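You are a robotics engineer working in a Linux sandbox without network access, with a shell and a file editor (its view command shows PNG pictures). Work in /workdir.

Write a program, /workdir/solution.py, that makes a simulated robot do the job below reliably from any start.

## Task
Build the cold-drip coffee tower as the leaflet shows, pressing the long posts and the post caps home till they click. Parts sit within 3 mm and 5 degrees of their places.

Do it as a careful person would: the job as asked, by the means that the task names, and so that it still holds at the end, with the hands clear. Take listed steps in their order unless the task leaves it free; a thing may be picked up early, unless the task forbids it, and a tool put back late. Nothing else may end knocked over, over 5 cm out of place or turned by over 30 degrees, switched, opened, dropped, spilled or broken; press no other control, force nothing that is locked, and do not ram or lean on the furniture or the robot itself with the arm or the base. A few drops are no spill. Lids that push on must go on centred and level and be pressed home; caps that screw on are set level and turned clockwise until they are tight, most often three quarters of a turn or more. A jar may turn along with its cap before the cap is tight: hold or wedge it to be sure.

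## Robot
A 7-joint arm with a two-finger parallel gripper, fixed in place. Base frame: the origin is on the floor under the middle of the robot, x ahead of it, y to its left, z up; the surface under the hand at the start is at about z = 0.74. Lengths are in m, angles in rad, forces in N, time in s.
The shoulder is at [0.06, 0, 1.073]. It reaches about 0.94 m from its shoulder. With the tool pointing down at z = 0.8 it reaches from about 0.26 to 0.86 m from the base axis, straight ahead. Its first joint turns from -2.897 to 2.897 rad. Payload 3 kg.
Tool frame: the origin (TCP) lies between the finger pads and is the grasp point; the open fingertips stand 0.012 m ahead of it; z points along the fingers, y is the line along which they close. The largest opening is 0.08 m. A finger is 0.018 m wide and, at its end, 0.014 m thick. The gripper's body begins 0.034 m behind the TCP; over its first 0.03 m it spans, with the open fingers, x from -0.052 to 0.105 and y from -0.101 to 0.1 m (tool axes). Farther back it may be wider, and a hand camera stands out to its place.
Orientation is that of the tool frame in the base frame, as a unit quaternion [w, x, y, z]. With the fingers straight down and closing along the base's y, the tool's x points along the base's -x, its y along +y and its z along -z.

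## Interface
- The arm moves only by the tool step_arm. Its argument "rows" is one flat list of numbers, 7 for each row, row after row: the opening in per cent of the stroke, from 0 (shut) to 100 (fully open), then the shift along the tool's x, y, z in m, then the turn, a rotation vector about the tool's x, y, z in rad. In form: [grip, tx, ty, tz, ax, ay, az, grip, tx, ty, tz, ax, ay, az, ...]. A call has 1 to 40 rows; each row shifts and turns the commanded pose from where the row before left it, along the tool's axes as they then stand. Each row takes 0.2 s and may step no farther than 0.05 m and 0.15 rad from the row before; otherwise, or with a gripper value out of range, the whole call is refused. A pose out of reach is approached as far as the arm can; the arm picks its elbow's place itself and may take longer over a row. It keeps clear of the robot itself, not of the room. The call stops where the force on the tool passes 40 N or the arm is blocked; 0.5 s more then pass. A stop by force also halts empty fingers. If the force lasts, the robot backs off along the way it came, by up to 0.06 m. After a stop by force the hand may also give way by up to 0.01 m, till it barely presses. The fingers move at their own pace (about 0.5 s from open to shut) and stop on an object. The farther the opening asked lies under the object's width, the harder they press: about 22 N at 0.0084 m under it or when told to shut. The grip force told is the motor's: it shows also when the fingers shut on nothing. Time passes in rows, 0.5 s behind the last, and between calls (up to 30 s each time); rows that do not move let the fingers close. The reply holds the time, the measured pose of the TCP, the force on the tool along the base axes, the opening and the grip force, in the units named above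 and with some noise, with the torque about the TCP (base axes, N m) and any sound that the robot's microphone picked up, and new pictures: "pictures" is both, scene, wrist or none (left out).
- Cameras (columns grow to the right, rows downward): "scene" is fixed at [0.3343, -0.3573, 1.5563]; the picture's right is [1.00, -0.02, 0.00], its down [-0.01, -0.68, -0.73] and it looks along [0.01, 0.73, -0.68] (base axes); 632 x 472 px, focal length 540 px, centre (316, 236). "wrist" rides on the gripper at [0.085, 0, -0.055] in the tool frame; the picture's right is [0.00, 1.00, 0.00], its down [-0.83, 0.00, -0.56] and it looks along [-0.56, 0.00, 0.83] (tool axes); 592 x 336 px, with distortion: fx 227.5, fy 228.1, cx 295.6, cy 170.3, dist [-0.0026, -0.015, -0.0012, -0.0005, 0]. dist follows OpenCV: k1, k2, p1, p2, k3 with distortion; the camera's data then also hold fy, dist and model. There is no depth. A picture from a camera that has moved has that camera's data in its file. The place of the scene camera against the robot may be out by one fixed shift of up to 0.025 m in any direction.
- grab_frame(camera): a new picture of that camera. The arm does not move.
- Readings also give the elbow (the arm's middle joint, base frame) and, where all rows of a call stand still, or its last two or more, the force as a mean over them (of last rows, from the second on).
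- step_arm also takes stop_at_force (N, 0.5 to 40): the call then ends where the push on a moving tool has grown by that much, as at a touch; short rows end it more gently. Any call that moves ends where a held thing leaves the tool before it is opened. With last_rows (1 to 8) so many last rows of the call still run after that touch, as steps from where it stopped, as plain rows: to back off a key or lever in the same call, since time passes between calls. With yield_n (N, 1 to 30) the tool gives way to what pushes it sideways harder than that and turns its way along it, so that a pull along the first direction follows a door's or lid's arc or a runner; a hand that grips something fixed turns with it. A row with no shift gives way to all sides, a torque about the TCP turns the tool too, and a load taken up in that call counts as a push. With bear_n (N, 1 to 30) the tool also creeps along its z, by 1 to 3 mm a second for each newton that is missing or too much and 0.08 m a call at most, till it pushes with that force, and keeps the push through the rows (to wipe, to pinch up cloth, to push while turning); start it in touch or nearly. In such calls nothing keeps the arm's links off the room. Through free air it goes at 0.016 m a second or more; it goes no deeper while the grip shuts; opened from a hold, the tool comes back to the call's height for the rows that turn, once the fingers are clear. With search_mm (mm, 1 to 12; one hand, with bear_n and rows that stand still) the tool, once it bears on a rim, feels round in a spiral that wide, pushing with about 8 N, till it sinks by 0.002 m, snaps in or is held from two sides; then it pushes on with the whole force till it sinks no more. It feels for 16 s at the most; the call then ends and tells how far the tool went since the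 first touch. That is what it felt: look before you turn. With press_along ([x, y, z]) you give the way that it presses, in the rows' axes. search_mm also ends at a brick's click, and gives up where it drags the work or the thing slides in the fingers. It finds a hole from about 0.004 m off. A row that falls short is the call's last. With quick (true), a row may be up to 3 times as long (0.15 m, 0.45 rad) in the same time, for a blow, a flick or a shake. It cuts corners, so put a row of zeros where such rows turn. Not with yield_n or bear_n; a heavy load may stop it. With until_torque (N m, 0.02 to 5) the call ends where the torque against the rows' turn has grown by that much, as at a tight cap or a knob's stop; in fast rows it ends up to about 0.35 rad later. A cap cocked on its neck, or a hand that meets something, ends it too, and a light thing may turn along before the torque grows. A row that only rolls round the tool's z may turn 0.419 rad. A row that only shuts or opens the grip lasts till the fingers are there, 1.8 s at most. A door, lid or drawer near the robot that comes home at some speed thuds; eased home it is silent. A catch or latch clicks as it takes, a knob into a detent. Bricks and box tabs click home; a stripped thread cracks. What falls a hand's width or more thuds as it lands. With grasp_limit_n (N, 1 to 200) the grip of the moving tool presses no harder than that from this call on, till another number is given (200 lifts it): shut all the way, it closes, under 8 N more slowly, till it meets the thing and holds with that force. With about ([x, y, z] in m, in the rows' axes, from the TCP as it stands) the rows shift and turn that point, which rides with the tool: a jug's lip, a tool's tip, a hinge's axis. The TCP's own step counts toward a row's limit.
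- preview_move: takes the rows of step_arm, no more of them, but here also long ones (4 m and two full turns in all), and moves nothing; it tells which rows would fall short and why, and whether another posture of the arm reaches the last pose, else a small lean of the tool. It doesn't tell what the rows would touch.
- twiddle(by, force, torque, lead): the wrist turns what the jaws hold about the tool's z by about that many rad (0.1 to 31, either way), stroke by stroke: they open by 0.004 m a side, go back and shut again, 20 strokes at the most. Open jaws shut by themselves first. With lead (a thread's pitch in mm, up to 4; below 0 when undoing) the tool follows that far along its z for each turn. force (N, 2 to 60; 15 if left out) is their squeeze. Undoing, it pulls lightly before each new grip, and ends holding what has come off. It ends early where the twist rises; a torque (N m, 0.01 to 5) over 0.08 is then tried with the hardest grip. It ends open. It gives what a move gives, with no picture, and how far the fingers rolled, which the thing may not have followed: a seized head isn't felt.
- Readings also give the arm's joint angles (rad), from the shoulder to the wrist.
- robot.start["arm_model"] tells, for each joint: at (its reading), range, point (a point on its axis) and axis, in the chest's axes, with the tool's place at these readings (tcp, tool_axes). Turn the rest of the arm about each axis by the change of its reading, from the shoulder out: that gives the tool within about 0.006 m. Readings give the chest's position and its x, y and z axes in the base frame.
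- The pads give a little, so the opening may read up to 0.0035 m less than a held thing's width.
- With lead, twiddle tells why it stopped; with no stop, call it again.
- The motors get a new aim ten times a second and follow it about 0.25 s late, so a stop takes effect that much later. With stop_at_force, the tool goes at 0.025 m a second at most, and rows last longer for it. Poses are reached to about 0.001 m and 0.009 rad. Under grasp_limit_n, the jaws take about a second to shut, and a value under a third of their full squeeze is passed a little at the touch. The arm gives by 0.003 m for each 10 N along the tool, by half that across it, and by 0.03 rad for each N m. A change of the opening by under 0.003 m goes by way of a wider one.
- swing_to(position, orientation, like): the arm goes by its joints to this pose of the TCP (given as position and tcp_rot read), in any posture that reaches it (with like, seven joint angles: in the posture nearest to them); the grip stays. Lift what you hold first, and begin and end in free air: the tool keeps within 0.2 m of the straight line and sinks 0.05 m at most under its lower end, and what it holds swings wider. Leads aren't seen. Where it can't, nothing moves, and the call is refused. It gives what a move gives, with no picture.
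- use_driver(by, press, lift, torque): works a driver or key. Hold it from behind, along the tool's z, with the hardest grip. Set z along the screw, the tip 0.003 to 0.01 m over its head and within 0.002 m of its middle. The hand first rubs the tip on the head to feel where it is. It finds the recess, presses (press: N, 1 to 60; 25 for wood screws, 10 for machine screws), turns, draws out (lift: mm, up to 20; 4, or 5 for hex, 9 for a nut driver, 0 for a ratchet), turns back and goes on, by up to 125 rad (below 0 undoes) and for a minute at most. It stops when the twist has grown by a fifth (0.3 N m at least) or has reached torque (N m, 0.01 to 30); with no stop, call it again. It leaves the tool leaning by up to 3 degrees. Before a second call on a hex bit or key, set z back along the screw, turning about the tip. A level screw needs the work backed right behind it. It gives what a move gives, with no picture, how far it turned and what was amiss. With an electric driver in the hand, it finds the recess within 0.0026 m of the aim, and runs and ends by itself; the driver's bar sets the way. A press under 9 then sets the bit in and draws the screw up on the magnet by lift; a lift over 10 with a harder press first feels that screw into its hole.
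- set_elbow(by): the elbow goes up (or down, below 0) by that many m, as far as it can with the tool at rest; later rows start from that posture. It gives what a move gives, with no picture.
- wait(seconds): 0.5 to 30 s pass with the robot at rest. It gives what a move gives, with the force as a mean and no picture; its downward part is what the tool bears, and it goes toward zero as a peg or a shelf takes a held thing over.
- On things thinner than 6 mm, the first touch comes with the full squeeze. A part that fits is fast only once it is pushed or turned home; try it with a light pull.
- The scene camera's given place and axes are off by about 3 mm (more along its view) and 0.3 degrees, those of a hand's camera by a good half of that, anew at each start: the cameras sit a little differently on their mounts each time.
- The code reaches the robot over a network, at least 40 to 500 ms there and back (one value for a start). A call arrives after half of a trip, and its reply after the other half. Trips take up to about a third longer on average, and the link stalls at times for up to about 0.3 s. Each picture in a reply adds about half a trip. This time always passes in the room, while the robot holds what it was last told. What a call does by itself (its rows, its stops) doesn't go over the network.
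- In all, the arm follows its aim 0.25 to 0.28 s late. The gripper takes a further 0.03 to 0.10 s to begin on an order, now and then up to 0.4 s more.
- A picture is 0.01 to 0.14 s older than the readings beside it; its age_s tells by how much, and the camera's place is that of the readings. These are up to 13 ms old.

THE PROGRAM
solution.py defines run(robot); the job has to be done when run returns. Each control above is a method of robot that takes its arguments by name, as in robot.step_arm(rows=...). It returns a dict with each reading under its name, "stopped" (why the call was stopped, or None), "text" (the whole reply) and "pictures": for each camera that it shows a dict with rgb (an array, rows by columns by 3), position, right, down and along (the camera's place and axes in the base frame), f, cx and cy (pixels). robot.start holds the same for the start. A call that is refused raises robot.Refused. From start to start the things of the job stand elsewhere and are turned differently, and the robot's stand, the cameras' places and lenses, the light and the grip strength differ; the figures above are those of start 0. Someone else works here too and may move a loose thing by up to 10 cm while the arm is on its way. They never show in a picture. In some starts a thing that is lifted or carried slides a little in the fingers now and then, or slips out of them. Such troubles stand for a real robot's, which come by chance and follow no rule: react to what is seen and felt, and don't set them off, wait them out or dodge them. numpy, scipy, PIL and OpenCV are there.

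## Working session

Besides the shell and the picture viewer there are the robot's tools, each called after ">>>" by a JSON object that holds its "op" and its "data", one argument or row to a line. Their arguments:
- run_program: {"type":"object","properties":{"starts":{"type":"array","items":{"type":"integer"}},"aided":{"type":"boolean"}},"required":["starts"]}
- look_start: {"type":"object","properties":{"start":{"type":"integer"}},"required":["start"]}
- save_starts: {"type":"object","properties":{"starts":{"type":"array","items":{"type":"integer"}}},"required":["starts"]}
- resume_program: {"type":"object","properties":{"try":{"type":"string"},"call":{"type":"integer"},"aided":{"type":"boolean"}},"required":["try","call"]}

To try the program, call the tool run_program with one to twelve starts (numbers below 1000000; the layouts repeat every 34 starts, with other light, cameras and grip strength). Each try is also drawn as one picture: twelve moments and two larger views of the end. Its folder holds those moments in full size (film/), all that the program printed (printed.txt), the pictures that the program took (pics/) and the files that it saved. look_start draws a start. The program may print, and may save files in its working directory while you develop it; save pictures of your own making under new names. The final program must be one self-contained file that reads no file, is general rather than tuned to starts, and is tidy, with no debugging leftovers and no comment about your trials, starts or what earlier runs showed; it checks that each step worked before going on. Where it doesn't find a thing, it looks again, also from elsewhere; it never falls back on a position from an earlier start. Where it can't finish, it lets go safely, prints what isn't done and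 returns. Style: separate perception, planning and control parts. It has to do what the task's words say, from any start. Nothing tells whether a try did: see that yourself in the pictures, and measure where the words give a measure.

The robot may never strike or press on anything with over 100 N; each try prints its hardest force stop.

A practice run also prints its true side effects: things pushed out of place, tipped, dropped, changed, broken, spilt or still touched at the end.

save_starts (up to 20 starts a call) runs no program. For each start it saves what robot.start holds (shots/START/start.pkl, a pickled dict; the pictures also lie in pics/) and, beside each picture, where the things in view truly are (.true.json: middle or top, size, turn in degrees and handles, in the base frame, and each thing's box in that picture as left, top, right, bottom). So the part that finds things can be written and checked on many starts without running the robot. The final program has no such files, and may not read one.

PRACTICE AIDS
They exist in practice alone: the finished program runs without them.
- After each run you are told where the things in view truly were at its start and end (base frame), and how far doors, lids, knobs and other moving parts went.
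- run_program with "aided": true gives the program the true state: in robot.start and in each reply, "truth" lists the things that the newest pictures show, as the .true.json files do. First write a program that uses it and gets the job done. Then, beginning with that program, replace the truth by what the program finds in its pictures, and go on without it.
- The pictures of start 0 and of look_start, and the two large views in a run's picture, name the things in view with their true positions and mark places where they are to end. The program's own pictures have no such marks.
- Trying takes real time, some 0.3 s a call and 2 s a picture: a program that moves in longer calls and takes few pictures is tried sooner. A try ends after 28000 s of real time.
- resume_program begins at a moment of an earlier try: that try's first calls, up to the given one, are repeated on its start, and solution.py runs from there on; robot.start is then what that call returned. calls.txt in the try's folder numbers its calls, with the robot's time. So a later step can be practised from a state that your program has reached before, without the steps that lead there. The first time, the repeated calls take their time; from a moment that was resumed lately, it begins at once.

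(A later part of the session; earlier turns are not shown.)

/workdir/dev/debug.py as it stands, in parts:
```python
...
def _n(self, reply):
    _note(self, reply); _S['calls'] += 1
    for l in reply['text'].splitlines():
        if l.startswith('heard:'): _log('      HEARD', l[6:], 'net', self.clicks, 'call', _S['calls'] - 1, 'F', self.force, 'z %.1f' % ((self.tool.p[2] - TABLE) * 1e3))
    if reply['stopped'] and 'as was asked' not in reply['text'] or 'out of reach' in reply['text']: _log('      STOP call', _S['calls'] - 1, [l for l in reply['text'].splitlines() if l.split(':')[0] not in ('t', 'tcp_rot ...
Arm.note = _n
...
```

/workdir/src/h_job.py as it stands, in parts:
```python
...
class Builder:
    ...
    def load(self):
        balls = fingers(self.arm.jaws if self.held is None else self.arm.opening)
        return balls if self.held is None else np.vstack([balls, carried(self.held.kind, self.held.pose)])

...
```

>>> {"op": "run_program", "data": {
  "starts": [70,71,72,73],
  "aided": true
}}

```text
start 70: the program ran to its end; ended at 384 s after 148 calls; force stops 0; side effects: none; picture: runs/029_start70/film.png
truly, at the start (base frame, m): tower base middle [0.509, 0.494, 0.751], turned -33.0 degrees; short post middle [0.663, 0.431, 0.822], turned -66.0 degrees; short post middle [0.686, 0.38, 0.822], turned -66.0 degrees; short post middle [0.71, 0.329, 0.822], turned -66.0 degrees; round shelf middle [0.371, 0.663, 0.746], turned -47.0 degrees; round shelf middle [0.086, 0.74, 0.746], turned -11.0 degrees; glass carafe middle [0.511, 0.275, 0.792], turned -49.0 degrees; funnel lid middle [0.315, 0.368, 0.75], turned 154.0 degrees; grounds cylinder middle [0.625, 0.253, 0.777], turned 140.0 degrees; filter disc middle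 [0.303, 0.516, 0.769], turned 62.0 degrees; shower lid middle [0.177, 0.556, 0.749], turned -177.0 degrees; water flask middle [0.577, 0.143, 0.792], turned -156.0 degrees; flask lid middle [0.285, 0.801, 0.75], turned 27.0 degrees; valve needle middle [0.731, 0.28, 0.807], turned -66.0 degrees; long post middle [0.722, 0.438, 0.839], turned -66.0 degrees; post cap middle [0.475, 0.201, 0.751], turned 91.0 degrees
truly, at the end (base frame, m): tower base middle [0.509, 0.494, 0.751], turned -33.0 degrees; short post middle [0.663, 0.431, 0.822], turned -66.0 degrees; short post middle [0.686, 0.38, 0.822], turned -66.0 degrees; short post middle [0.71, 0.329, 0.822], turned -66.0 degrees; round shelf middle [0.371, 0.663, 0.746], turned -47.0 degrees; round shelf middle [0.086, 0.74, 0.746], turned -11.0 degrees; glass carafe middle [0.511, 0.275, 0.792], turned -49.0 degrees; funnel lid middle [0.315, 0.368, 0.75], turned 154.0 degrees; grounds cylinder middle [0.625, 0.253, 0.777], turned 140.0 degrees; filter disc middle [0.303, 0.516, 0.769], turned 62.0 degrees; shower lid middle [0.177, 0.556, 0.749], turned -177.0 degrees; water flask middle [0.577, 0.143, 0.792], turned -156.0 degrees; flask lid middle [0.285, 0.801, 0.75], turned 27.0 degrees; valve needle middle [0.731, 0.28, 0.807], turned -66.0 degrees; long post middle [0.546, 0.549, 0.844], turned -103.0 degrees; post cap middle [0.475, 0.201, 0.751], turned 91.0 degrees
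Setback: the part slipped out of the fingers.
Not done: these parts are not in the tower: glass carafe, funnel lid, round shelf, grounds cylinder, filter disc, shower lid, short post, short post, short post, round shelf, post cap, post cap, post cap, water flask, flask lid, valve needle.

start 71: the program ran to its end; ended at 1203 s after 392 calls; force stops 0; side effects: drip long0 on the floor; picture: runs/029_start71/film.png
truly, at the start (base frame, m): tower base middle [0.545, 0.415, 0.751], turned -72.0 degrees; short post middle [0.666, 0.29, 0.822], turned -58.0 degrees; short post middle [0.696, 0.242, 0.822], turned -58.0 degrees; short post middle [0.726, 0.195, 0.822], turned -58.0 degrees; round shelf middle [0.359, 0.564, 0.746], turned -52.0 degrees; round shelf middle [0.047, 0.62, 0.746], turned 59.0 degrees; glass carafe middle [0.408, 0.181, 0.792], turned -82.0 degrees; funnel lid middle [0.298, 0.415, 0.75], turned 43.0 degrees; grounds cylinder middle [0.538, 0.041, 0.777], turned 117.0 degrees; filter disc middle [0.242, 0.347, 0.769], turned 136.0 degrees; shower lid middle [0.15, 0.481, 0.749], turned -51.0 degrees; water flask middle [0.685, -0.058, 0.792], turned -99.0 degrees; flask lid middle [0.255, 0.758, 0.75], turned 61.0 degrees; valve needle middle [0.754, 0.15, 0.807], turned -58.0 degrees; long post middle [0.723, 0.304, 0.839], turned -58.0 degrees; post cap middle [0.367, 0.389, 0.751], turned 119.0 degrees
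truly, at the end (base frame, m): tower base middle [0.545, 0.415, 0.751], turned -72.0 degrees; short post middle [0.666, 0.29, 0.822], turned -58.0 degrees; short post middle [0.696, 0.242, 0.822], turned -58.0 degrees; short post middle [0.726, 0.195, 0.822], turned -58.0 degrees; round shelf middle [0.359, 0.564, 0.746], turned -52.0 degrees; round shelf middle [0.047, 0.62, 0.746], turned 59.0 degrees; glass carafe middle [0.408, 0.181, 0.792], turned -82.0 degrees; funnel lid middle [0.298, 0.415, 0.75], turned 43.0 degrees; grounds cylinder middle [0.538, 0.041, 0.777], turned 117.0 degrees; filter disc middle [0.242, 0.347, 0.769], turned 136.0 degrees; shower lid middle [0.15, 0.481, 0.749], turned -51.0 degrees; water flask middle [0.685, -0.058, 0.792], turned -99.0 degrees; flask lid middle [0.255, 0.758, 0.75], turned 61.0 degrees; valve needle middle [0.754, 0.15, 0.807], turned -58.0 degrees; post cap middle [0.367, 0.389, 0.751], turned 119.0 degrees; long post middle [0.608, 0.436, 0.844], turned 7.0 degrees
Setback: the part slipped out of the fingers.
Setback: the long post is nowhere to be seen.
Setback: the long post is nowhere to be seen.
Setback: the long post is nowhere to be seen.
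Setback: the long post is nowhere to be seen.
Setback: the long post is nowhere to be seen.
Not done: these parts are not in the tower: long post, glass carafe, funnel lid, round shelf, grounds cylinder, filter disc, shower lid, short post, short post, short post, round shelf, post cap, post cap, post cap, water flask, flask lid, valve needle.

start 72: the program ran to its end; ended at 1402 s after 536 calls; force stops 0; side effects: none; picture: runs/029_start72/film.png
truly, at the start (base frame, m): tower base middle [0.425, 0.315, 0.751], turned -131.0 degrees; short post middle [0.589, 0.297, 0.822], turned -46.0 degrees; short post middle [0.627, 0.256, 0.822], turned -46.0 degrees; short post middle [0.666, 0.216, 0.822], turned -46.0 degrees; round shelf middle [0.26, 0.463, 0.746], turned -59.0 degrees; round shelf middle [-0.013, 0.564, 0.746], turned 147.0 degrees; glass carafe middle [0.444, 0.01, 0.792], turned 175.0 degrees; funnel lid middle [0.185, 0.302, 0.75], turned 101.0 degrees; grounds cylinder middle [0.535, 0.194, 0.777], turned -124.0 degrees; filter disc middle [0.258, 0.233, 0.769], turned 108.0 degrees; shower lid middle [0.118, 0.372, 0.749], turned -61.0 degrees; water flask middle [0.706, -0.091, 0.792], turned -7.0 degrees; flask lid middle [0.203, 0.659, 0.75], turned -51.0 degrees; valve needle middle [0.703, 0.178, 0.807], turned -46.0 degrees; long post middle [0.641, 0.323, 0.839], turned -46.0 degrees; post cap middle [0.34, 0.194, 0.751], turned 134.0 degrees
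truly, at the end (base frame, m): tower base middle [0.425, 0.315, 0.751], turned -131.0 degrees; short post middle [0.589, 0.297, 0.822], turned -46.0 degrees; short post middle [0.613, -0.055, 0.804], turned 4.0 degrees; short post middle [0.647, 0.046, 0.804], turned 14.0 degrees; round shelf middle [0.179, 0.5, 0.746], turned -59.0 degrees; round shelf middle [-0.013, 0.564, 0.746], turned 147.0 degrees; glass carafe middle [0.444, 0.01, 0.792], turned 175.0 degrees; funnel lid middle [0.185, 0.302, 0.75], turned 101.0 degrees; grounds cylinder middle [0.535, 0.194, 0.777], turned -124.0 degrees; filter disc middle [0.258, 0.233, 0.769], turned 108.0 degrees; shower lid middle [0.118, 0.372, 0.749], turned -61.0 degrees; water flask middle [0.706, -0.091, 0.792], turned -7.0 degrees; flask lid middle [0.203, 0.659, 0.75], turned -51.0 degrees; valve needle middle [0.703, 0.178, 0.807], turned -46.0 degrees; long post middle [0.438, 0.379, 0.844], turned 19.0 degrees; post cap middle [0.34, 0.194, 0.751], turned 134.0 degrees
Setback: the part slipped out of the fingers.
Setback: the long post met something on its way down.
Setback: the long post is not where it was.
Setback: the long post does not go in.
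Setback: the part slipped out of the fingers.
Setback: the hand cannot get at the long post.
Not done: these parts are not in the tower: long post, glass carafe, funnel lid, round shelf, grounds cylinder, filter disc, shower lid, short post, short post, short post, round shelf, post cap, post cap, post cap, water flask, flask lid, valve needle.

start 73: the program ran to its end; ended at 1254 s after 550 calls; force stops 0; side effects: none; picture: runs/029_start73/film.png
truly, at the start (base frame, m): tower base middle [0.557, 0.428, 0.751], turned -39.0 degrees; short post middle [0.706, 0.292, 0.822], turned -35.0 degrees; short post middle [0.751, 0.26, 0.822], turned -35.0 degrees; short post middle [0.797, 0.227, 0.822], turned -35.0 degrees; round shelf middle [0.42, 0.612, 0.746], turned 34.0 degrees; round shelf middle [0.154, 0.688, 0.746], turned 85.0 degrees; glass carafe middle [0.785, 0.46, 0.792], turned 123.0 degrees; funnel lid middle [0.349, 0.408, 0.75], turned -39.0 degrees; grounds cylinder middle [0.59, 0.194, 0.777], turned -42.0 degrees; filter disc middle [0.288, 0.551, 0.769], turned -43.0 degrees; shower lid middle [0.235, 0.479, 0.749], turned -22.0 degrees; water flask middle [0.673, 0.072, 0.792], turned -27.0 degrees; flask lid middle [0.349, 0.762, 0.75], turned 58.0 degrees; valve needle middle [0.84, 0.197, 0.807], turned -35.0 degrees; long post middle [0.753, 0.327, 0.839], turned -35.0 degrees; post cap middle [0.527, 0.165, 0.751], turned -48.0 degrees
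truly, at the end (base frame, m): tower base middle [0.557, 0.428, 0.751], turned -39.0 degrees; short post middle [0.6, 0.118, 0.804], turned -25.0 degrees; short post middle [0.276, 0.44, 0.804], turned 46.0 degrees; short post middle [0.684, 0.182, 0.804], turned 11.0 degrees; round shelf middle [0.42, 0.612, 0.746], turned 34.0 degrees; round shelf middle [0.154, 0.688, 0.746], turned 85.0 degrees; glass carafe middle [0.775, 0.137, 0.792], turned 123.0 degrees; funnel lid middle [0.349, 0.408, 0.75], turned -39.0 degrees; grounds cylinder middle [0.288, 0.65, 0.777], turned 68.0 degrees; filter disc middle [0.288, 0.551, 0.769], turned -43.0 degrees; shower lid middle [0.235, 0.479, 0.749], turned -22.0 degrees; water flask middle [0.673, 0.072, 0.792], turned -27.0 degrees; flask lid middle [0.349, 0.762, 0.75], turned 58.0 degrees; valve needle middle [0.841, 0.197, 0.807], turned -35.0 degrees; long post middle [0.599, 0.479, 0.844], turned 11.0 degrees; post cap middle [0.527, 0.165, 0.751], turned -48.0 degrees
Setback: the part slipped out of the fingers.
Setback: the glass carafe is not where it was.
Setback: the part slipped out of the fingers.
Not done: these parts are not in the tower: long post, glass carafe, funnel lid, round shelf, grounds cylinder, filter disc, shower lid, short post, short post, short post, round shelf, post cap, post cap, post cap, water flask, flask lid, valve needle.
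```

```bash
cd /workdir; for s in 70 71 72 73; do echo == $s; grep -n "TAKE\|TROUBLE\|FORCED\|ASTRAY\|ADD\|HEARD\|elbow\|STOP\|END" runs/029_start$s/log.txt | cut -c1-200 | head -42; done
```

```text
== 70
1:    elbow low 12 [ 1.  -0.6  0.5  2.6  0.3  1.3 -0.2]
2:      STOP call 7 ['position: [0.0888, 0.3279, 1.06]', 'contact_force: [-0.6, -1.0, 0.1]', 'grip_width: 0.0039', 'gripper_force: 0.1', 'joint angles: [1.091, -0.606, 0.358, 2.615, 0.188, 1.285, -0.1
3:    elbow low 6 [ 1.4  0.6  0.4  1.2 -0.2  1.3  0.1]
4:      STOP call 36 ['position: [0.0116, 0.7208, 1.0619]', 'contact_force: [-0.3, -0.3, -0.2]', 'grip_width: 0.0039', 'gripper_force: 0.2', 'joint angles: [1.37, 0.616, 0.387, 1.25, -0.227, 1.323, 0.
8:TAKE long post call 42 t 98 at [721.7 438.3   5. ] lean 0 pitch 10->10 turn 51->-2 side 0 cost 2.3 goal [545.9 549.5  12.5] lean 0
13:  FORCED DROP ('long post', 1, 0.0) [722.3 437.9 307.9]
14:  TROUBLE ('the part slipped out of the fingers',) call 53
18:  ASTRAY long post views [22, 23, 24] -> long post [722.4 438.3   5. ] lean 0 to 0
19:  ASTRAY long post views [25, 26, 27, 24, 22] -> long post [722.4 438.3   4.4] lean 0 to 0
20:  ADD long post [721.7 438.3   5. ] lean 0 to 0 slot
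21:TAKE long post call 65 t 201 at [721.7 438.3   5. ] lean 0 pitch 10->10 turn 51->-2 side 0 cost 2.4 goal [545.9 549.5  12.5] lean 0
37:      HEARD  snap net 1 call 91 F [-0.2 -1.   1.5] z 210.3
39:TAKE long post call 92 t 270 at [746.8 384.    5. ] lean 0 pitch 10->10 turn -65->4 side 0 cost 2.3 goal [538.9 435.3  12.5] lean 0
56:      HEARD  snap net 2 call 117 F [-0.1 -0.4  2.4] z 210.5
58:TAKE long post call 118 t 322 at [771.9 329.2   5. ] lean 0 pitch 0->0 turn -10->-36 side 0 cost 1.5 goal [443.6 498.3  12.5] lean 0
74:      HEARD  snap net 3 call 144 F [-0.1 -0.3  1. ] z 210.3
77:    elbow low 6 [ 1.2 -0.7  0.2  2.4  0.1  1.4 -0.2]
78:      STOP call 148 ['position: [0.0764, 0.3473, 1.1909]', 'contact_force: [0.0, -0.4, 0.0]', 'grip_width: 0.0043', 'gripper_force: 0.0', 'joint angles: [1.215, -0.695, 0.227, 2.384, 0.147, 1.44, -
79:END cpu 84 s, t 384, calls 149, tower 4, clicks 3
== 71
1:    elbow low 38 [ 0.9 -0.7 -0.7  2.6 -0.4  1.4  0.4]
2:      STOP call 3 ['position: [0.3908, 0.0261, 1.0591]', 'contact_force: [0.2, 0.0, -0.2]', 'grip_width: 0.0042', 'gripper_force: 0.1', 'joint angles: [0.33, -0.571, -0.23, 2.611, -0.117, 1.267, 0.1
5:TAKE long post call 41 t 101 at [722.5 303.5   5. ] lean 0 pitch 0->0 turn 77->-1 side 0 cost 1.5 goal [607.  434.9  12.5] lean 0
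10:  FORCED DROP ('long post', 1, 0.5) [619.5 367.7 342.4]
11:  TROUBLE ('the part slipped out of the fingers',) call 51
13:      HEARD  thud, thud net 0 call 53 F [ 0.4  0.2 -0.3] z 261.6
17:  ASTRAY long post views [22, 23, 24] -> long post [666.2 328.9  15.3] lean 87 to -63
18:    elbow low 6 [ 0.7  0.6 -0.4  1.5  0.3  1.1  1.5]
19:      STOP call 62 ['position: [0.7007, 0.2738, 0.9649]', 'contact_force: [0.2, 0.4, -0.1]', 'grip_width: 0.0042', 'gripper_force: 0.1', 'joint angles: [0.494, 0.562, -0.112, 1.546, 0.072, 1.044, 1
20:    elbow low 7 [-0.   0.7  0.5  1.4 -0.3  1.2 -2.2]
21:      STOP call 65 ['position: [0.7359, 0.2326, 0.9851]', 'contact_force: [0.7, 0.8, -0.1]', 'grip_width: 0.0042', 'gripper_force: 0.1', 'joint angles: [0.063, 0.63, 0.354, 1.419, -0.223, 1.138, -2
22:  ASTRAY long post views [25, 26, 27, 22, 23] -> None
23:    elbow low 10 [ 0.3  0.6 -0.6  1.3  0.3  1.3 -3.6]
24:      STOP call 82 ['position: [0.7759, -0.0434, 1.0607]', 'contact_force: [-0.2, -0.2, 0.0]', 'grip_width: 0.0042', 'gripper_force: 0.1', 'joint angles: [0.195, 0.586, -0.36, 1.292, 0.202, 1.3, -3
26:    elbow low 13 [ 0.9 -0.6  0.4  2.6  0.2  1.3 -0.5]
27:      STOP call 98 ['position: [0.1358, 0.3215, 1.0625]', 'contact_force: [0.1, 0.5, 0.6]', 'grip_width: 0.0042', 'gripper_force: 0.1', 'joint angles: [1.004, -0.604, 0.33, 2.615, 0.126, 1.272, -0.
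29:  ASTRAY long post views [28, 29, 30, 31, 32, 33, 34, 35, 36, 37, 38, 39, 40, 41, 42, 43, 44, 45, 46, 47, 48, 49, 50, 51] -> None
30:TAKE long post call 116 t 326 at [754.6 252.9   5. ] lean 0 pitch 0->0 turn -48->-1 side 0 cost 1.5 goal [607.  435.2  12.5] lean 0
46:      HEARD  snap net 1 call 139 F [-0.1 -0.2 -0.4] z 210.1
48:TAKE long post call 140 t 409 at [786.1 201.8   5. ] lean 0 pitch 0->0 turn 6->-8 side 0 cost 1.3 goal [495.2 459.3  12.5] lean 0
64:      HEARD  snap net 2 call 161 F [-0.3  0.2  0.3] z 210.3
66:  TROUBLE ('the long post is nowhere to be seen',) call 162
71:  ASTRAY long post views [60, 61, 62] -> None
72:    elbow low 9 [ 0.3  0.6 -0.5  1.3  0.3  1.3 -3.6]
73:      STOP call 185 ['position: [0.7755, -0.0459, 1.0588]', 'contact_force: [-0.1, 0.0, 0.2]', 'grip_width: 0.0041', 'gripper_force: 0.1', 'joint angles: [0.108, 0.574, -0.241, 1.293, 0.134, 1.293,
75:    elbow low 6 [ 0.4 -0.6  0.3  2.6  0.1  1.3 -0.5]
76:      STOP call 199 ['position: [0.3136, 0.2172, 1.0601]', 'contact_force: [-0.3, 0.4, 0.2]', 'grip_width: 0.0041', 'gripper_force: 0.0', 'joint angles: [0.667, -0.553, 0.065, 2.609, -0.024, 1.257,
78:  ASTRAY long post views [63, 64, 65, 66, 67, 68, 69, 70, 71, 72, 73, 74, 75, 76, 77, 78, 79, 80, 81, 82, 83, 84, 85, 86] -> None
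79:  TROUBLE ('the long post is nowhere to be seen',) call 219
81:    elbow low 12 [ 1.1  0.8  0.6  1.2 -0.4  1.3 -2.2]
82:      STOP call 226 ['position: [0.1624, 0.7401, 0.9995]', 'contact_force: [-0.1, 0.4, -0.2]', 'grip_width: 0.0041', 'gripper_force: 0.1', 'joint angles: [1.173, 0.757, 0.4, 1.18, -0.279, 1.262, -2
85:  ASTRAY long post views [87, 88, 89] -> None
88:  ASTRAY long post views [90, 91, 92, 93, 94, 95, 96, 97, 98, 99, 100, 101, 102, 103, 104, 105, 106, 107, 108, 109, 110, 111, 112, 113] -> None
89:  TROUBLE ('the long post is nowhere to be seen',) call 275
91:    elbow low 14 [ 1.   0.8  0.6  1.2 -0.5  1.3 -2.2]
92:      STOP call 282 ['position: [0.1617, 0.7418, 0.9993]', 'contact_force: [0.2, -1.4, 0.0]', 'grip_width: 0.0041', 'gripper_force: 0.1', 'joint angles: [1.11, 0.791, 0.513, 1.162, -0.367, 1.283, -
95:  ASTRAY long post views [114, 115, 116] -> None
96:    elbow low 10 [ 1.  -0.8  0.3  2.8  0.2  0.9 -3. ]
97:      STOP call 289 ['position: [0.1391, 0.3258, 1.0606]', 'contact_force: [-1.2, 0.1, -0.5]', 'grip_width: 0.0041', 'gripper_force: 0.1', 'joint angles: [1.178, -0.787, 0.175, 2.829, 0.099, 0.934,
100:  ASTRAY long post views [117, 118, 119, 120, 121, 122, 123, 124, 125, 126, 127, 128, 129, 130, 131, 132, 133, 134, 135, 136, 137, 138, 139, 140] -> None
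101:  TROUBLE ('the long post is nowhere to be seen',) call 332
103:    elbow low 15 [ 1.   0.8  0.7  1.1 -0.5  1.3 -2.1]
== 72
1:    elbow low 19 [ 0.7 -0.7 -0.5  2.6 -0.3  1.3  0.3]
2:      STOP call 3 ['position: [0.3887, 0.0266, 1.0599]', 'contact_force: [-0.3, 0.0, -0.5]', 'grip_width: 0.0041', 'gripper_force: 0.1', 'joint angles: [0.354, -0.583, -0.25, 2.616, -0.133, 1.272, 0
5:TAKE post cap call 41 t 98 at [533.8 382.4   0. ] lean 0 pitch 0->0 turn -39->-41 side 0 cost 1.6 goal [579.4   8.5   0. ] lean 0
13:  ADD post cap [579.9   8.3   0. ] lean 0 to 0
14:TAKE long post call 57 t 174 at [642.6 322.2   5. ] lean 0 pitch 0->0 turn -45->4 side 0 cost 1.5 goal [439.1 378.9  12.5] lean 0
30:      HEARD  snap net 1 call 78 F [-0.7  0.1  2. ] z 210.4
32:TAKE long post call 79 t 220 at [684.1 278.9   5. ] lean 0 pitch 0->0 turn -40->26 side 0 cost 1.5 goal [475.7 270.9  12.5] lean 0
37:      HEARD  thud net 1 call 88 F [ 0.8 -0.7 -0.4] z 357.4
38:      HEARD  thud net 1 call 89 F [-0.3  0.1  0.1] z 357.3
39:  FORCED DROP ('long post', 2, 0.95) [426.9 315.3 357.3]
40:  TROUBLE ('the part slipped out of the fingers',) call 89
45:  ASTRAY long post views [29, 30, 31] -> long post [444.3 355.4  42.1] lean 98 to 161
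46:  ASTRAY long post views [32, 33, 34, 31, 29] -> long post [445.3 354.7  41.9] lean 97 to 160
47:  ADD long post [445.3 354.7  41.9] lean 97 to 160
48:TAKE long post call 101 t 295 at [725.7 235.7   5. ] lean 0 pitch 0->0 turn 4->26 side 0 cost 1.3 goal [475.9 270.8  12.5] lean 0
57:  TROUBLE ('the long post met something on its way down',) call 113
60:  TROUBLE ('the hand met something on its way down',) call 115
65:  ASTRAY long post views [38, 39, 40] -> None
66:    elbow low 11 [ 0.4 -0.8 -0.4  2.8 -0.3  1.  -3.3]
67:      STOP call 127 ['position: [0.3884, 0.0294, 1.0606]', 'contact_force: [0.8, -1.2, -0.5]', 'grip_width: 0.0032', 'gripper_force: 0.1', 'joint angles: [0.319, -0.826, -0.26, 2.841, -0.166, 0.949
68:    elbow low 9 [ 1.1 -0.4 -0.6  2.5 -0.3  1.1 -3.3]
69:      STOP call 138 ['position: [0.4389, 0.183, 1.0607]', 'contact_force: [-0.3, -0.2, 0.7]', 'grip_width: 0.0032', 'gripper_force: 0.2', 'joint angles: [0.913, -0.41, -0.438, 2.485, -0.195, 1.04, 
70:    elbow low 12 [ 0.6 -0.5 -0.6  2.5 -0.3  1.1 -3.2]
71:      STOP call 141 ['position: [0.478, -0.031, 1.0605]', 'contact_force: [-0.5, 0.0, -0.3]', 'grip_width: 0.0032', 'gripper_force: 0.1', 'joint angles: [0.435, -0.422, -0.478, 2.487, -0.223, 1.049
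73:    elbow low 10 [ 0.3 -0.6  0.4  2.6  0.2  1.3 -0.5]
74:      STOP call 157 ['position: [0.3111, 0.2171, 1.0613]', 'contact_force: [0.3, 0.3, -0.7]', 'grip_width: 0.0032', 'gripper_force: 0.0', 'joint angles: [0.449, -0.586, 0.267, 2.616, 0.087, 1.26, -
75:    elbow low 17 [ 0.8 -0.6  0.5  2.6  0.2  1.3 -0.6]
76:      STOP call 160 ['position: [0.137, 0.3243, 1.063]', 'contact_force: [0.4, 0.1, 0.6]', 'grip_width: 0.0032', 'gripper_force: 0.0', 'joint angles: [0.937, -0.609, 0.391, 2.608, 0.154, 1.271, -0.
77:    elbow low 7 [ 1.  -0.4  0.5  2.5  0.2  1.  -0.5]
78:      STOP call 163 ['position: [0.0932, 0.4229, 1.0631]', 'contact_force: [-0.7, 0.7, -0.5]', 'grip_width: 0.0032', 'gripper_force: 0.0', 'joint angles: [1.351, -0.367, 0.133, 2.477, 0.061, 1.03, 
79:    elbow low 8 [ 0.5 -0.4 -0.5  2.5 -0.2  1.1 -0.2]
80:      STOP call 170 ['position: [0.4776, -0.0308, 1.0606]', 'contact_force: [0.1, 0.6, -0.3]', 'grip_width: 0.0032', 'gripper_force: 0.1', 'joint angles: [0.271, -0.394, -0.326, 2.491, -0.141, 1.04
82:  ASTRAY long post views [41, 42, 43, 44, 45, 46, 47, 48, 49, 50, 51, 52, 53, 54, 55, 56, 57, 58, 59, 60, 61, 62, 63, 64] -> long post [941.7 323.3   9.5] lean 90 to -72
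83:    elbow low 7 [ 0.5  1.1 -0.4  0.8  0.3  1.3  1.6]
84:      STOP call 186 ['position: [0.8214, 0.2193, 0.9177]', 'contact_force: [0.1, -0.2, 0.2]', 'grip_width: 0.0032', 'gripper_force: 0.0', 'joint angles: [0.339, 1.042, -0.12, 0.838, 0.108, 1.271, 1
85:  ASTRAY long post views [65, 66, 67, 61, 58] -> long post [941.6 323.3  10.5] lean 91 to -72
86:  ADD long post [941.6 323.3  10.5] lean 91 to -72
87:TAKE round shelf call 188 t 573 at [261.3 462.    0. ] lean 0 pitch 0->0 turn 39->29 side 1 cost 0.6 goal [179.1 500.1   0. ] lean 0
88:    elbow low 6 [ 0.3 -0.2  1.   2.4  0.2  0.8 -0.8]
89:      STOP call 190 ['position: [0.2107, 0.4462, 0.9868]', 'contact_force: [0.3, 0.1, -0.4]', 'grip_width: 0.0738', 'gripper_force: 0.0', 'joint angles: [0.281, -0.194, 0.958, 2.431, 0.215, 0.836, 
94:    elbow low 12 [ 0.6  0.4  0.7  2.4 -0.6  0.5 -0.1]
95:      STOP call 199 ['position: [0.1278, 0.4848, 0.8286]', 'contact_force: [-0.2, -1.1, -1.3]', 'grip_width: 0.0558', 'gripper_force: 36.1', 'joint angles: [0.77, 0.361, 0.602, 2.414, -0.452, 0.464
== 73
3:TAKE glass carafe call 40 t 95 at [784.3 460.5   0. ] lean 0 pitch 20->20 turn 8->24 side 0 cost 3.7 goal [688.5 182.8   0. ] lean 0
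11:  ADD glass carafe [688.7 182.1   0. ] lean 0 to 0
12:TAKE post cap call 55 t 166 at [629.9 567.    0. ] lean 0 pitch 10->10 turn 5->65 side 0 cost 2.2 goal [206.1 553.1   0. ] lean 0
20:  ADD post cap [205.6 552.8   0. ] lean 0 to 0
21:TAKE long post call 69 t 200 at [751.6 328.2   5. ] lean 0 pitch 0->0 turn -31->-1 side 0 cost 1.5 goal [598.2 480.2  12.5] lean 0
37:      HEARD  snap net 1 call 95 F [ 0.4 -1.3  1.1] z 210.3
39:TAKE long post call 96 t 250 at [800.6 293.7   5. ] lean 0 pitch 10->10 turn -37->6 side 0 cost 2.1 goal [580.3 367.9  12.5] lean 0
57:      HEARD  snap net 2 call 120 F [-4.9 -5.2 27.1] z 210.3
59:TAKE long post call 121 t 302 at [849.7 259.1   5. ] lean 0 pitch 20->20 turn 7->-25 side 0 cost 3.7 goal [491.1 439.7  12.5] lean 0
64:      HEARD  thud net 2 call 131 F [ 0.7 -0.3 -0.3] z 397.3
65:  FORCED DROP ('long post', 3, 0.7) [619.  392.1 397.6]
66:  TROUBLE ('the part slipped out of the fingers',) call 132
71:  ASTRAY long post views [36, 37, 38] -> long post [730.8 369.4   6.8] lean 76 to 145
72:  ASTRAY long post views [39, 40, 41, 38, 36] -> long post [730.9 369.3   6.7] lean 77 to 145
73:  ADD long post [730.9 369.3   6.7] lean 77 to 145
74:TAKE short post call 144 t 381 at [704.9 293.1  18. ] lean 0 pitch 0->0 turn -40->-18 side 0 cost 1.0 goal [599.3 119.2   0. ] lean 0
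82:  ADD short post [599.9 118.8   0. ] lean 0 to 0
83:TAKE short post call 158 t 435 at [750.5 261.   18. ] lean 0 pitch 0->0 turn -36->1 side 0 cost 1.0 goal [275.7 440.1   0. ] lean 0
91:  ADD short post [275.6 440.6   0. ] lean 0 to 0
92:TAKE grounds cylinder call 173 t 474 at [588.8 194.9   0. ] lean 0 pitch 0->0 turn -60->-1 side 0 cost 1.0 goal [286.  651.2   0. ] lean 0
100:  ADD grounds cylinder [286.9 651.4   0. ] lean 0 to 0
101:TAKE glass carafe call 188 t 514 at [688.7 182.1   0. ] lean 0 pitch 0->0 turn 54->54 side 0 cost 0.4 goal [688.5 182.8   0. ] lean 0
103:  TROUBLE ('the glass carafe is not where it was',) call 191
107:TAKE short post call 197 t 550 at [796.3 228.4  18. ] lean 0 pitch 0->0 turn -52->-11 side 0 cost 1.0 goal [682.9 181.7   0. ] lean 0
115:  ADD short post [684.5 182.    0. ] lean 0 to 0
116:TAKE short post call 211 t 605 at [684.5 182.    0. ] lean 0 pitch 0->0 turn -11->-11 side 0 cost 0.9 goal [682.9 181.7   0. ] lean 0
124:  ADD short post [680.9 182.4   0. ] lean 0 to 0
125:TAKE short post call 225 t 628 at [680.9 182.4   0. ] lean 0 pitch 0->0 turn -12->-11 side 0 cost 0.9 goal [682.9 181.7   0. ] lean 0
133:  ADD short post [682.6 182.6   0. ] lean 0 to 0
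134:TAKE short post call 239 t 652 at [682.6 182.6   0. ] lean 0 pitch 0->0 turn -11->-11 side 0 cost 0.9 goal [682.9 181.7   0. ] lean 0
142:  ADD short post [682.9 181.2   0. ] lean 0 to 0
143:TAKE short post call 253 t 676 at [682.9 181.2   0. ] lean 0 pitch 0->0 turn -11->-11 side 0 cost 0.9 goal [682.9 181.7   0. ] lean 0
151:  ADD short post [684.  181.7   0. ] lean 0 to 0
152:TAKE short post call 267 t 701 at [684.  181.7   0. ] lean 0 pitch 0->0 turn -11->-11 side 0 cost 0.9 goal [682.9 181.7   0. ] lean 0
160:  ADD short post [683.4 182.1   0. ] lean 0 to 0
161:TAKE short post call 281 t 726 at [683.4 182.1   0. ] lean 0 pitch 0->0 turn -11->-11 side 0 cost 0.9 goal [682.9 181.7   0. ] lean 0
169:  ADD short post [682.3 182.4   0. ] lean 0 to 0
170:TAKE short post call 295 t 752 at [682.3 182.4   0. ] lean 0 pitch 0->0 turn -11->-11 side 0 cost 0.9 goal [682.9 181.7   0. ] lean 0
178:  ADD short post [683.1 182.1   0. ] lean 0 to 0
179:TAKE short post call 309 t 776 at [683.1 182.1   0. ] lean 0 pitch 0->0 turn -11->-11 side 0 cost 0.9 goal [682.9 181.7   0. ] lean 0
187:  ADD short post [683.1 181.7   0. ] lean 0 to 0
188:TAKE short post call 324 t 802 at [683.1 181.7   0. ] lean 0 pitch 0->0 turn -11->-11 side 0 cost 0.9 goal [682.9 181.7   0. ] lean 0
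```

```bash
cd /workdir; cat > dev/tr.py <<'E'
import pickle,sys,glob,numpy as np
np.set_printoptions(precision=0,suppress=True,linewidth=200)
run,name,a,b=sys.argv[1],sys.argv[2],int(sys.argv[3]),int(sys.argv[4])
T={int(l.split()[0]):l.split()[1] for l in open(f'/workdir/runs/{run}/calls.txt')}
for n in range(a,b+1):
    c=pickle.load(open(f'/workdir/runs/{run}/v{n:03d}.pkl','rb')); t=c['truth']
    if isinstance(t,dict): t=t.get('wrist',t); t=t.get('things',t) if isinstance(t,dict) else t
    L=[x for x in t or [] if x['name']==name]
    if len(sys.argv)>5: L=[x for x in L if x['foot_top_z'][1]-x['foot_top_z'][0]<float(sys.argv[5])]
    print(n,'t',T.get(c['call']-1),[(str((np.array(x['centre'])-[0,0,.74])*1e3),x['yaw']) for x in L])
E
python - <<'E'
import pickle
c=pickle.load(open('/workdir/runs/029_start71/v022.pkl','rb')); t=c['truth']; print(type(t), [x for x in t if x['name']=='long post'] if isinstance(t,list) else t.keys())
E
python dev/tr.py 029_start71 "long post" 22 36 0.15;  python dev/tr.py 029_start72 "long post" 29 48 0.15; python dev/tr.py 029_start73 "long post" 36 42 0.15; sed -i "s/if reply\['stopped'\] and 'as was asked'/if reply.get('stopped') and 'elbow' not in reply['stopped'] and 'as was asked'/" dev/debug.py; grep -m1 STOP runs/029_start70/log.txt
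```

```text
<class 'list'> [{'name': 'long post', 'centre': [0.582, 0.668, 0.01], 'size': [0.02, 0.02, 0.189], 'yaw': 139.0, 'tilt': 90, 'foot_top_z': [-0.003, 0.023]}]
22 t 152.3 [('[ 582.  668. -730.]', 139.0)]
23 t 158.3 [('[ 582.  668. -730.]', 139.0)]
24 t 167.8 [('[ 582.  668. -730.]', 139.0)]
25 t 181.6 [('[ 582.  668. -730.]', 139.0)]
26 t 187.6 [('[ 582.  668. -730.]', 139.0)]
27 t 198.3 [('[ 582.  668. -730.]', 139.0)]
28 t 207.8 [('[ 582.  668. -730.]', 139.0)]
29 t 212.2 [('[ 582.  668. -730.]', 139.0)]
30 t 216.6 [('[ 582.  668. -730.]', 139.0)]
31 t 221.1 [('[ 582.  668. -730.]', 139.0)]
32 t 226.1 [('[ 582.  668. -730.]', 139.0)]
33 t 231.1 [('[ 582.  668. -730.]', 139.0)]
34 t 236.1 [('[ 582.  668. -730.]', 139.0)]
35 t 240.3 [('[ 582.  668. -730.]', 139.0)]
36 t 246.2 [('[ 582.  668. -730.]', 139.0)]
29 t 243.3 []
30 t 249.5 []
31 t 259.1 []
32 t 279.3 []
33 t 285.6 []
34 t 295.2 []
35 t 327.4 []
36 t 334.3 []
37 t 346.3 []
38 t 370.2 []
39 t 376.5 []
40 t 386.1 []
41 t 400.1 []
42 t 405.9 []
43 t 410.4 []
44 t 414.2 []
45 t 418.9 []
46 t 423.5 []
47 t 429.5 []
48 t 434.8 []
36 t 326.4 []
37 t 332.3 []
38 t 341.7 []
39 t 365.6 []
40 t 371.6 []
41 t 381.0 []
42 t 411.5 []
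      STOP call 7 ['position: [0.0888, 0.3279, 1.06]', 'contact_force: [-0.6, -1.0, 0.1]', 'grip_width: 0.0039', 'gripper_force: 0.1', 'joint angles: [1.091, -0.606, 0.358, 2.615, 0.188, 1.285, -0.175]', 'out of reach, approached as far as the arm can: row 1']
```

```bash
cd /workdir; python - <<'E'
import cv2,numpy as np,glob
ims=[cv2.imread(f'shots/{s%34}/pics/000_scene.png') for s in (71,72,73,42)]
cv2.imwrite('view/a.png',np.vstack([np.hstack(ims[:2]),np.hstack(ims[2:])]))
E
```

```text
(no output)
```

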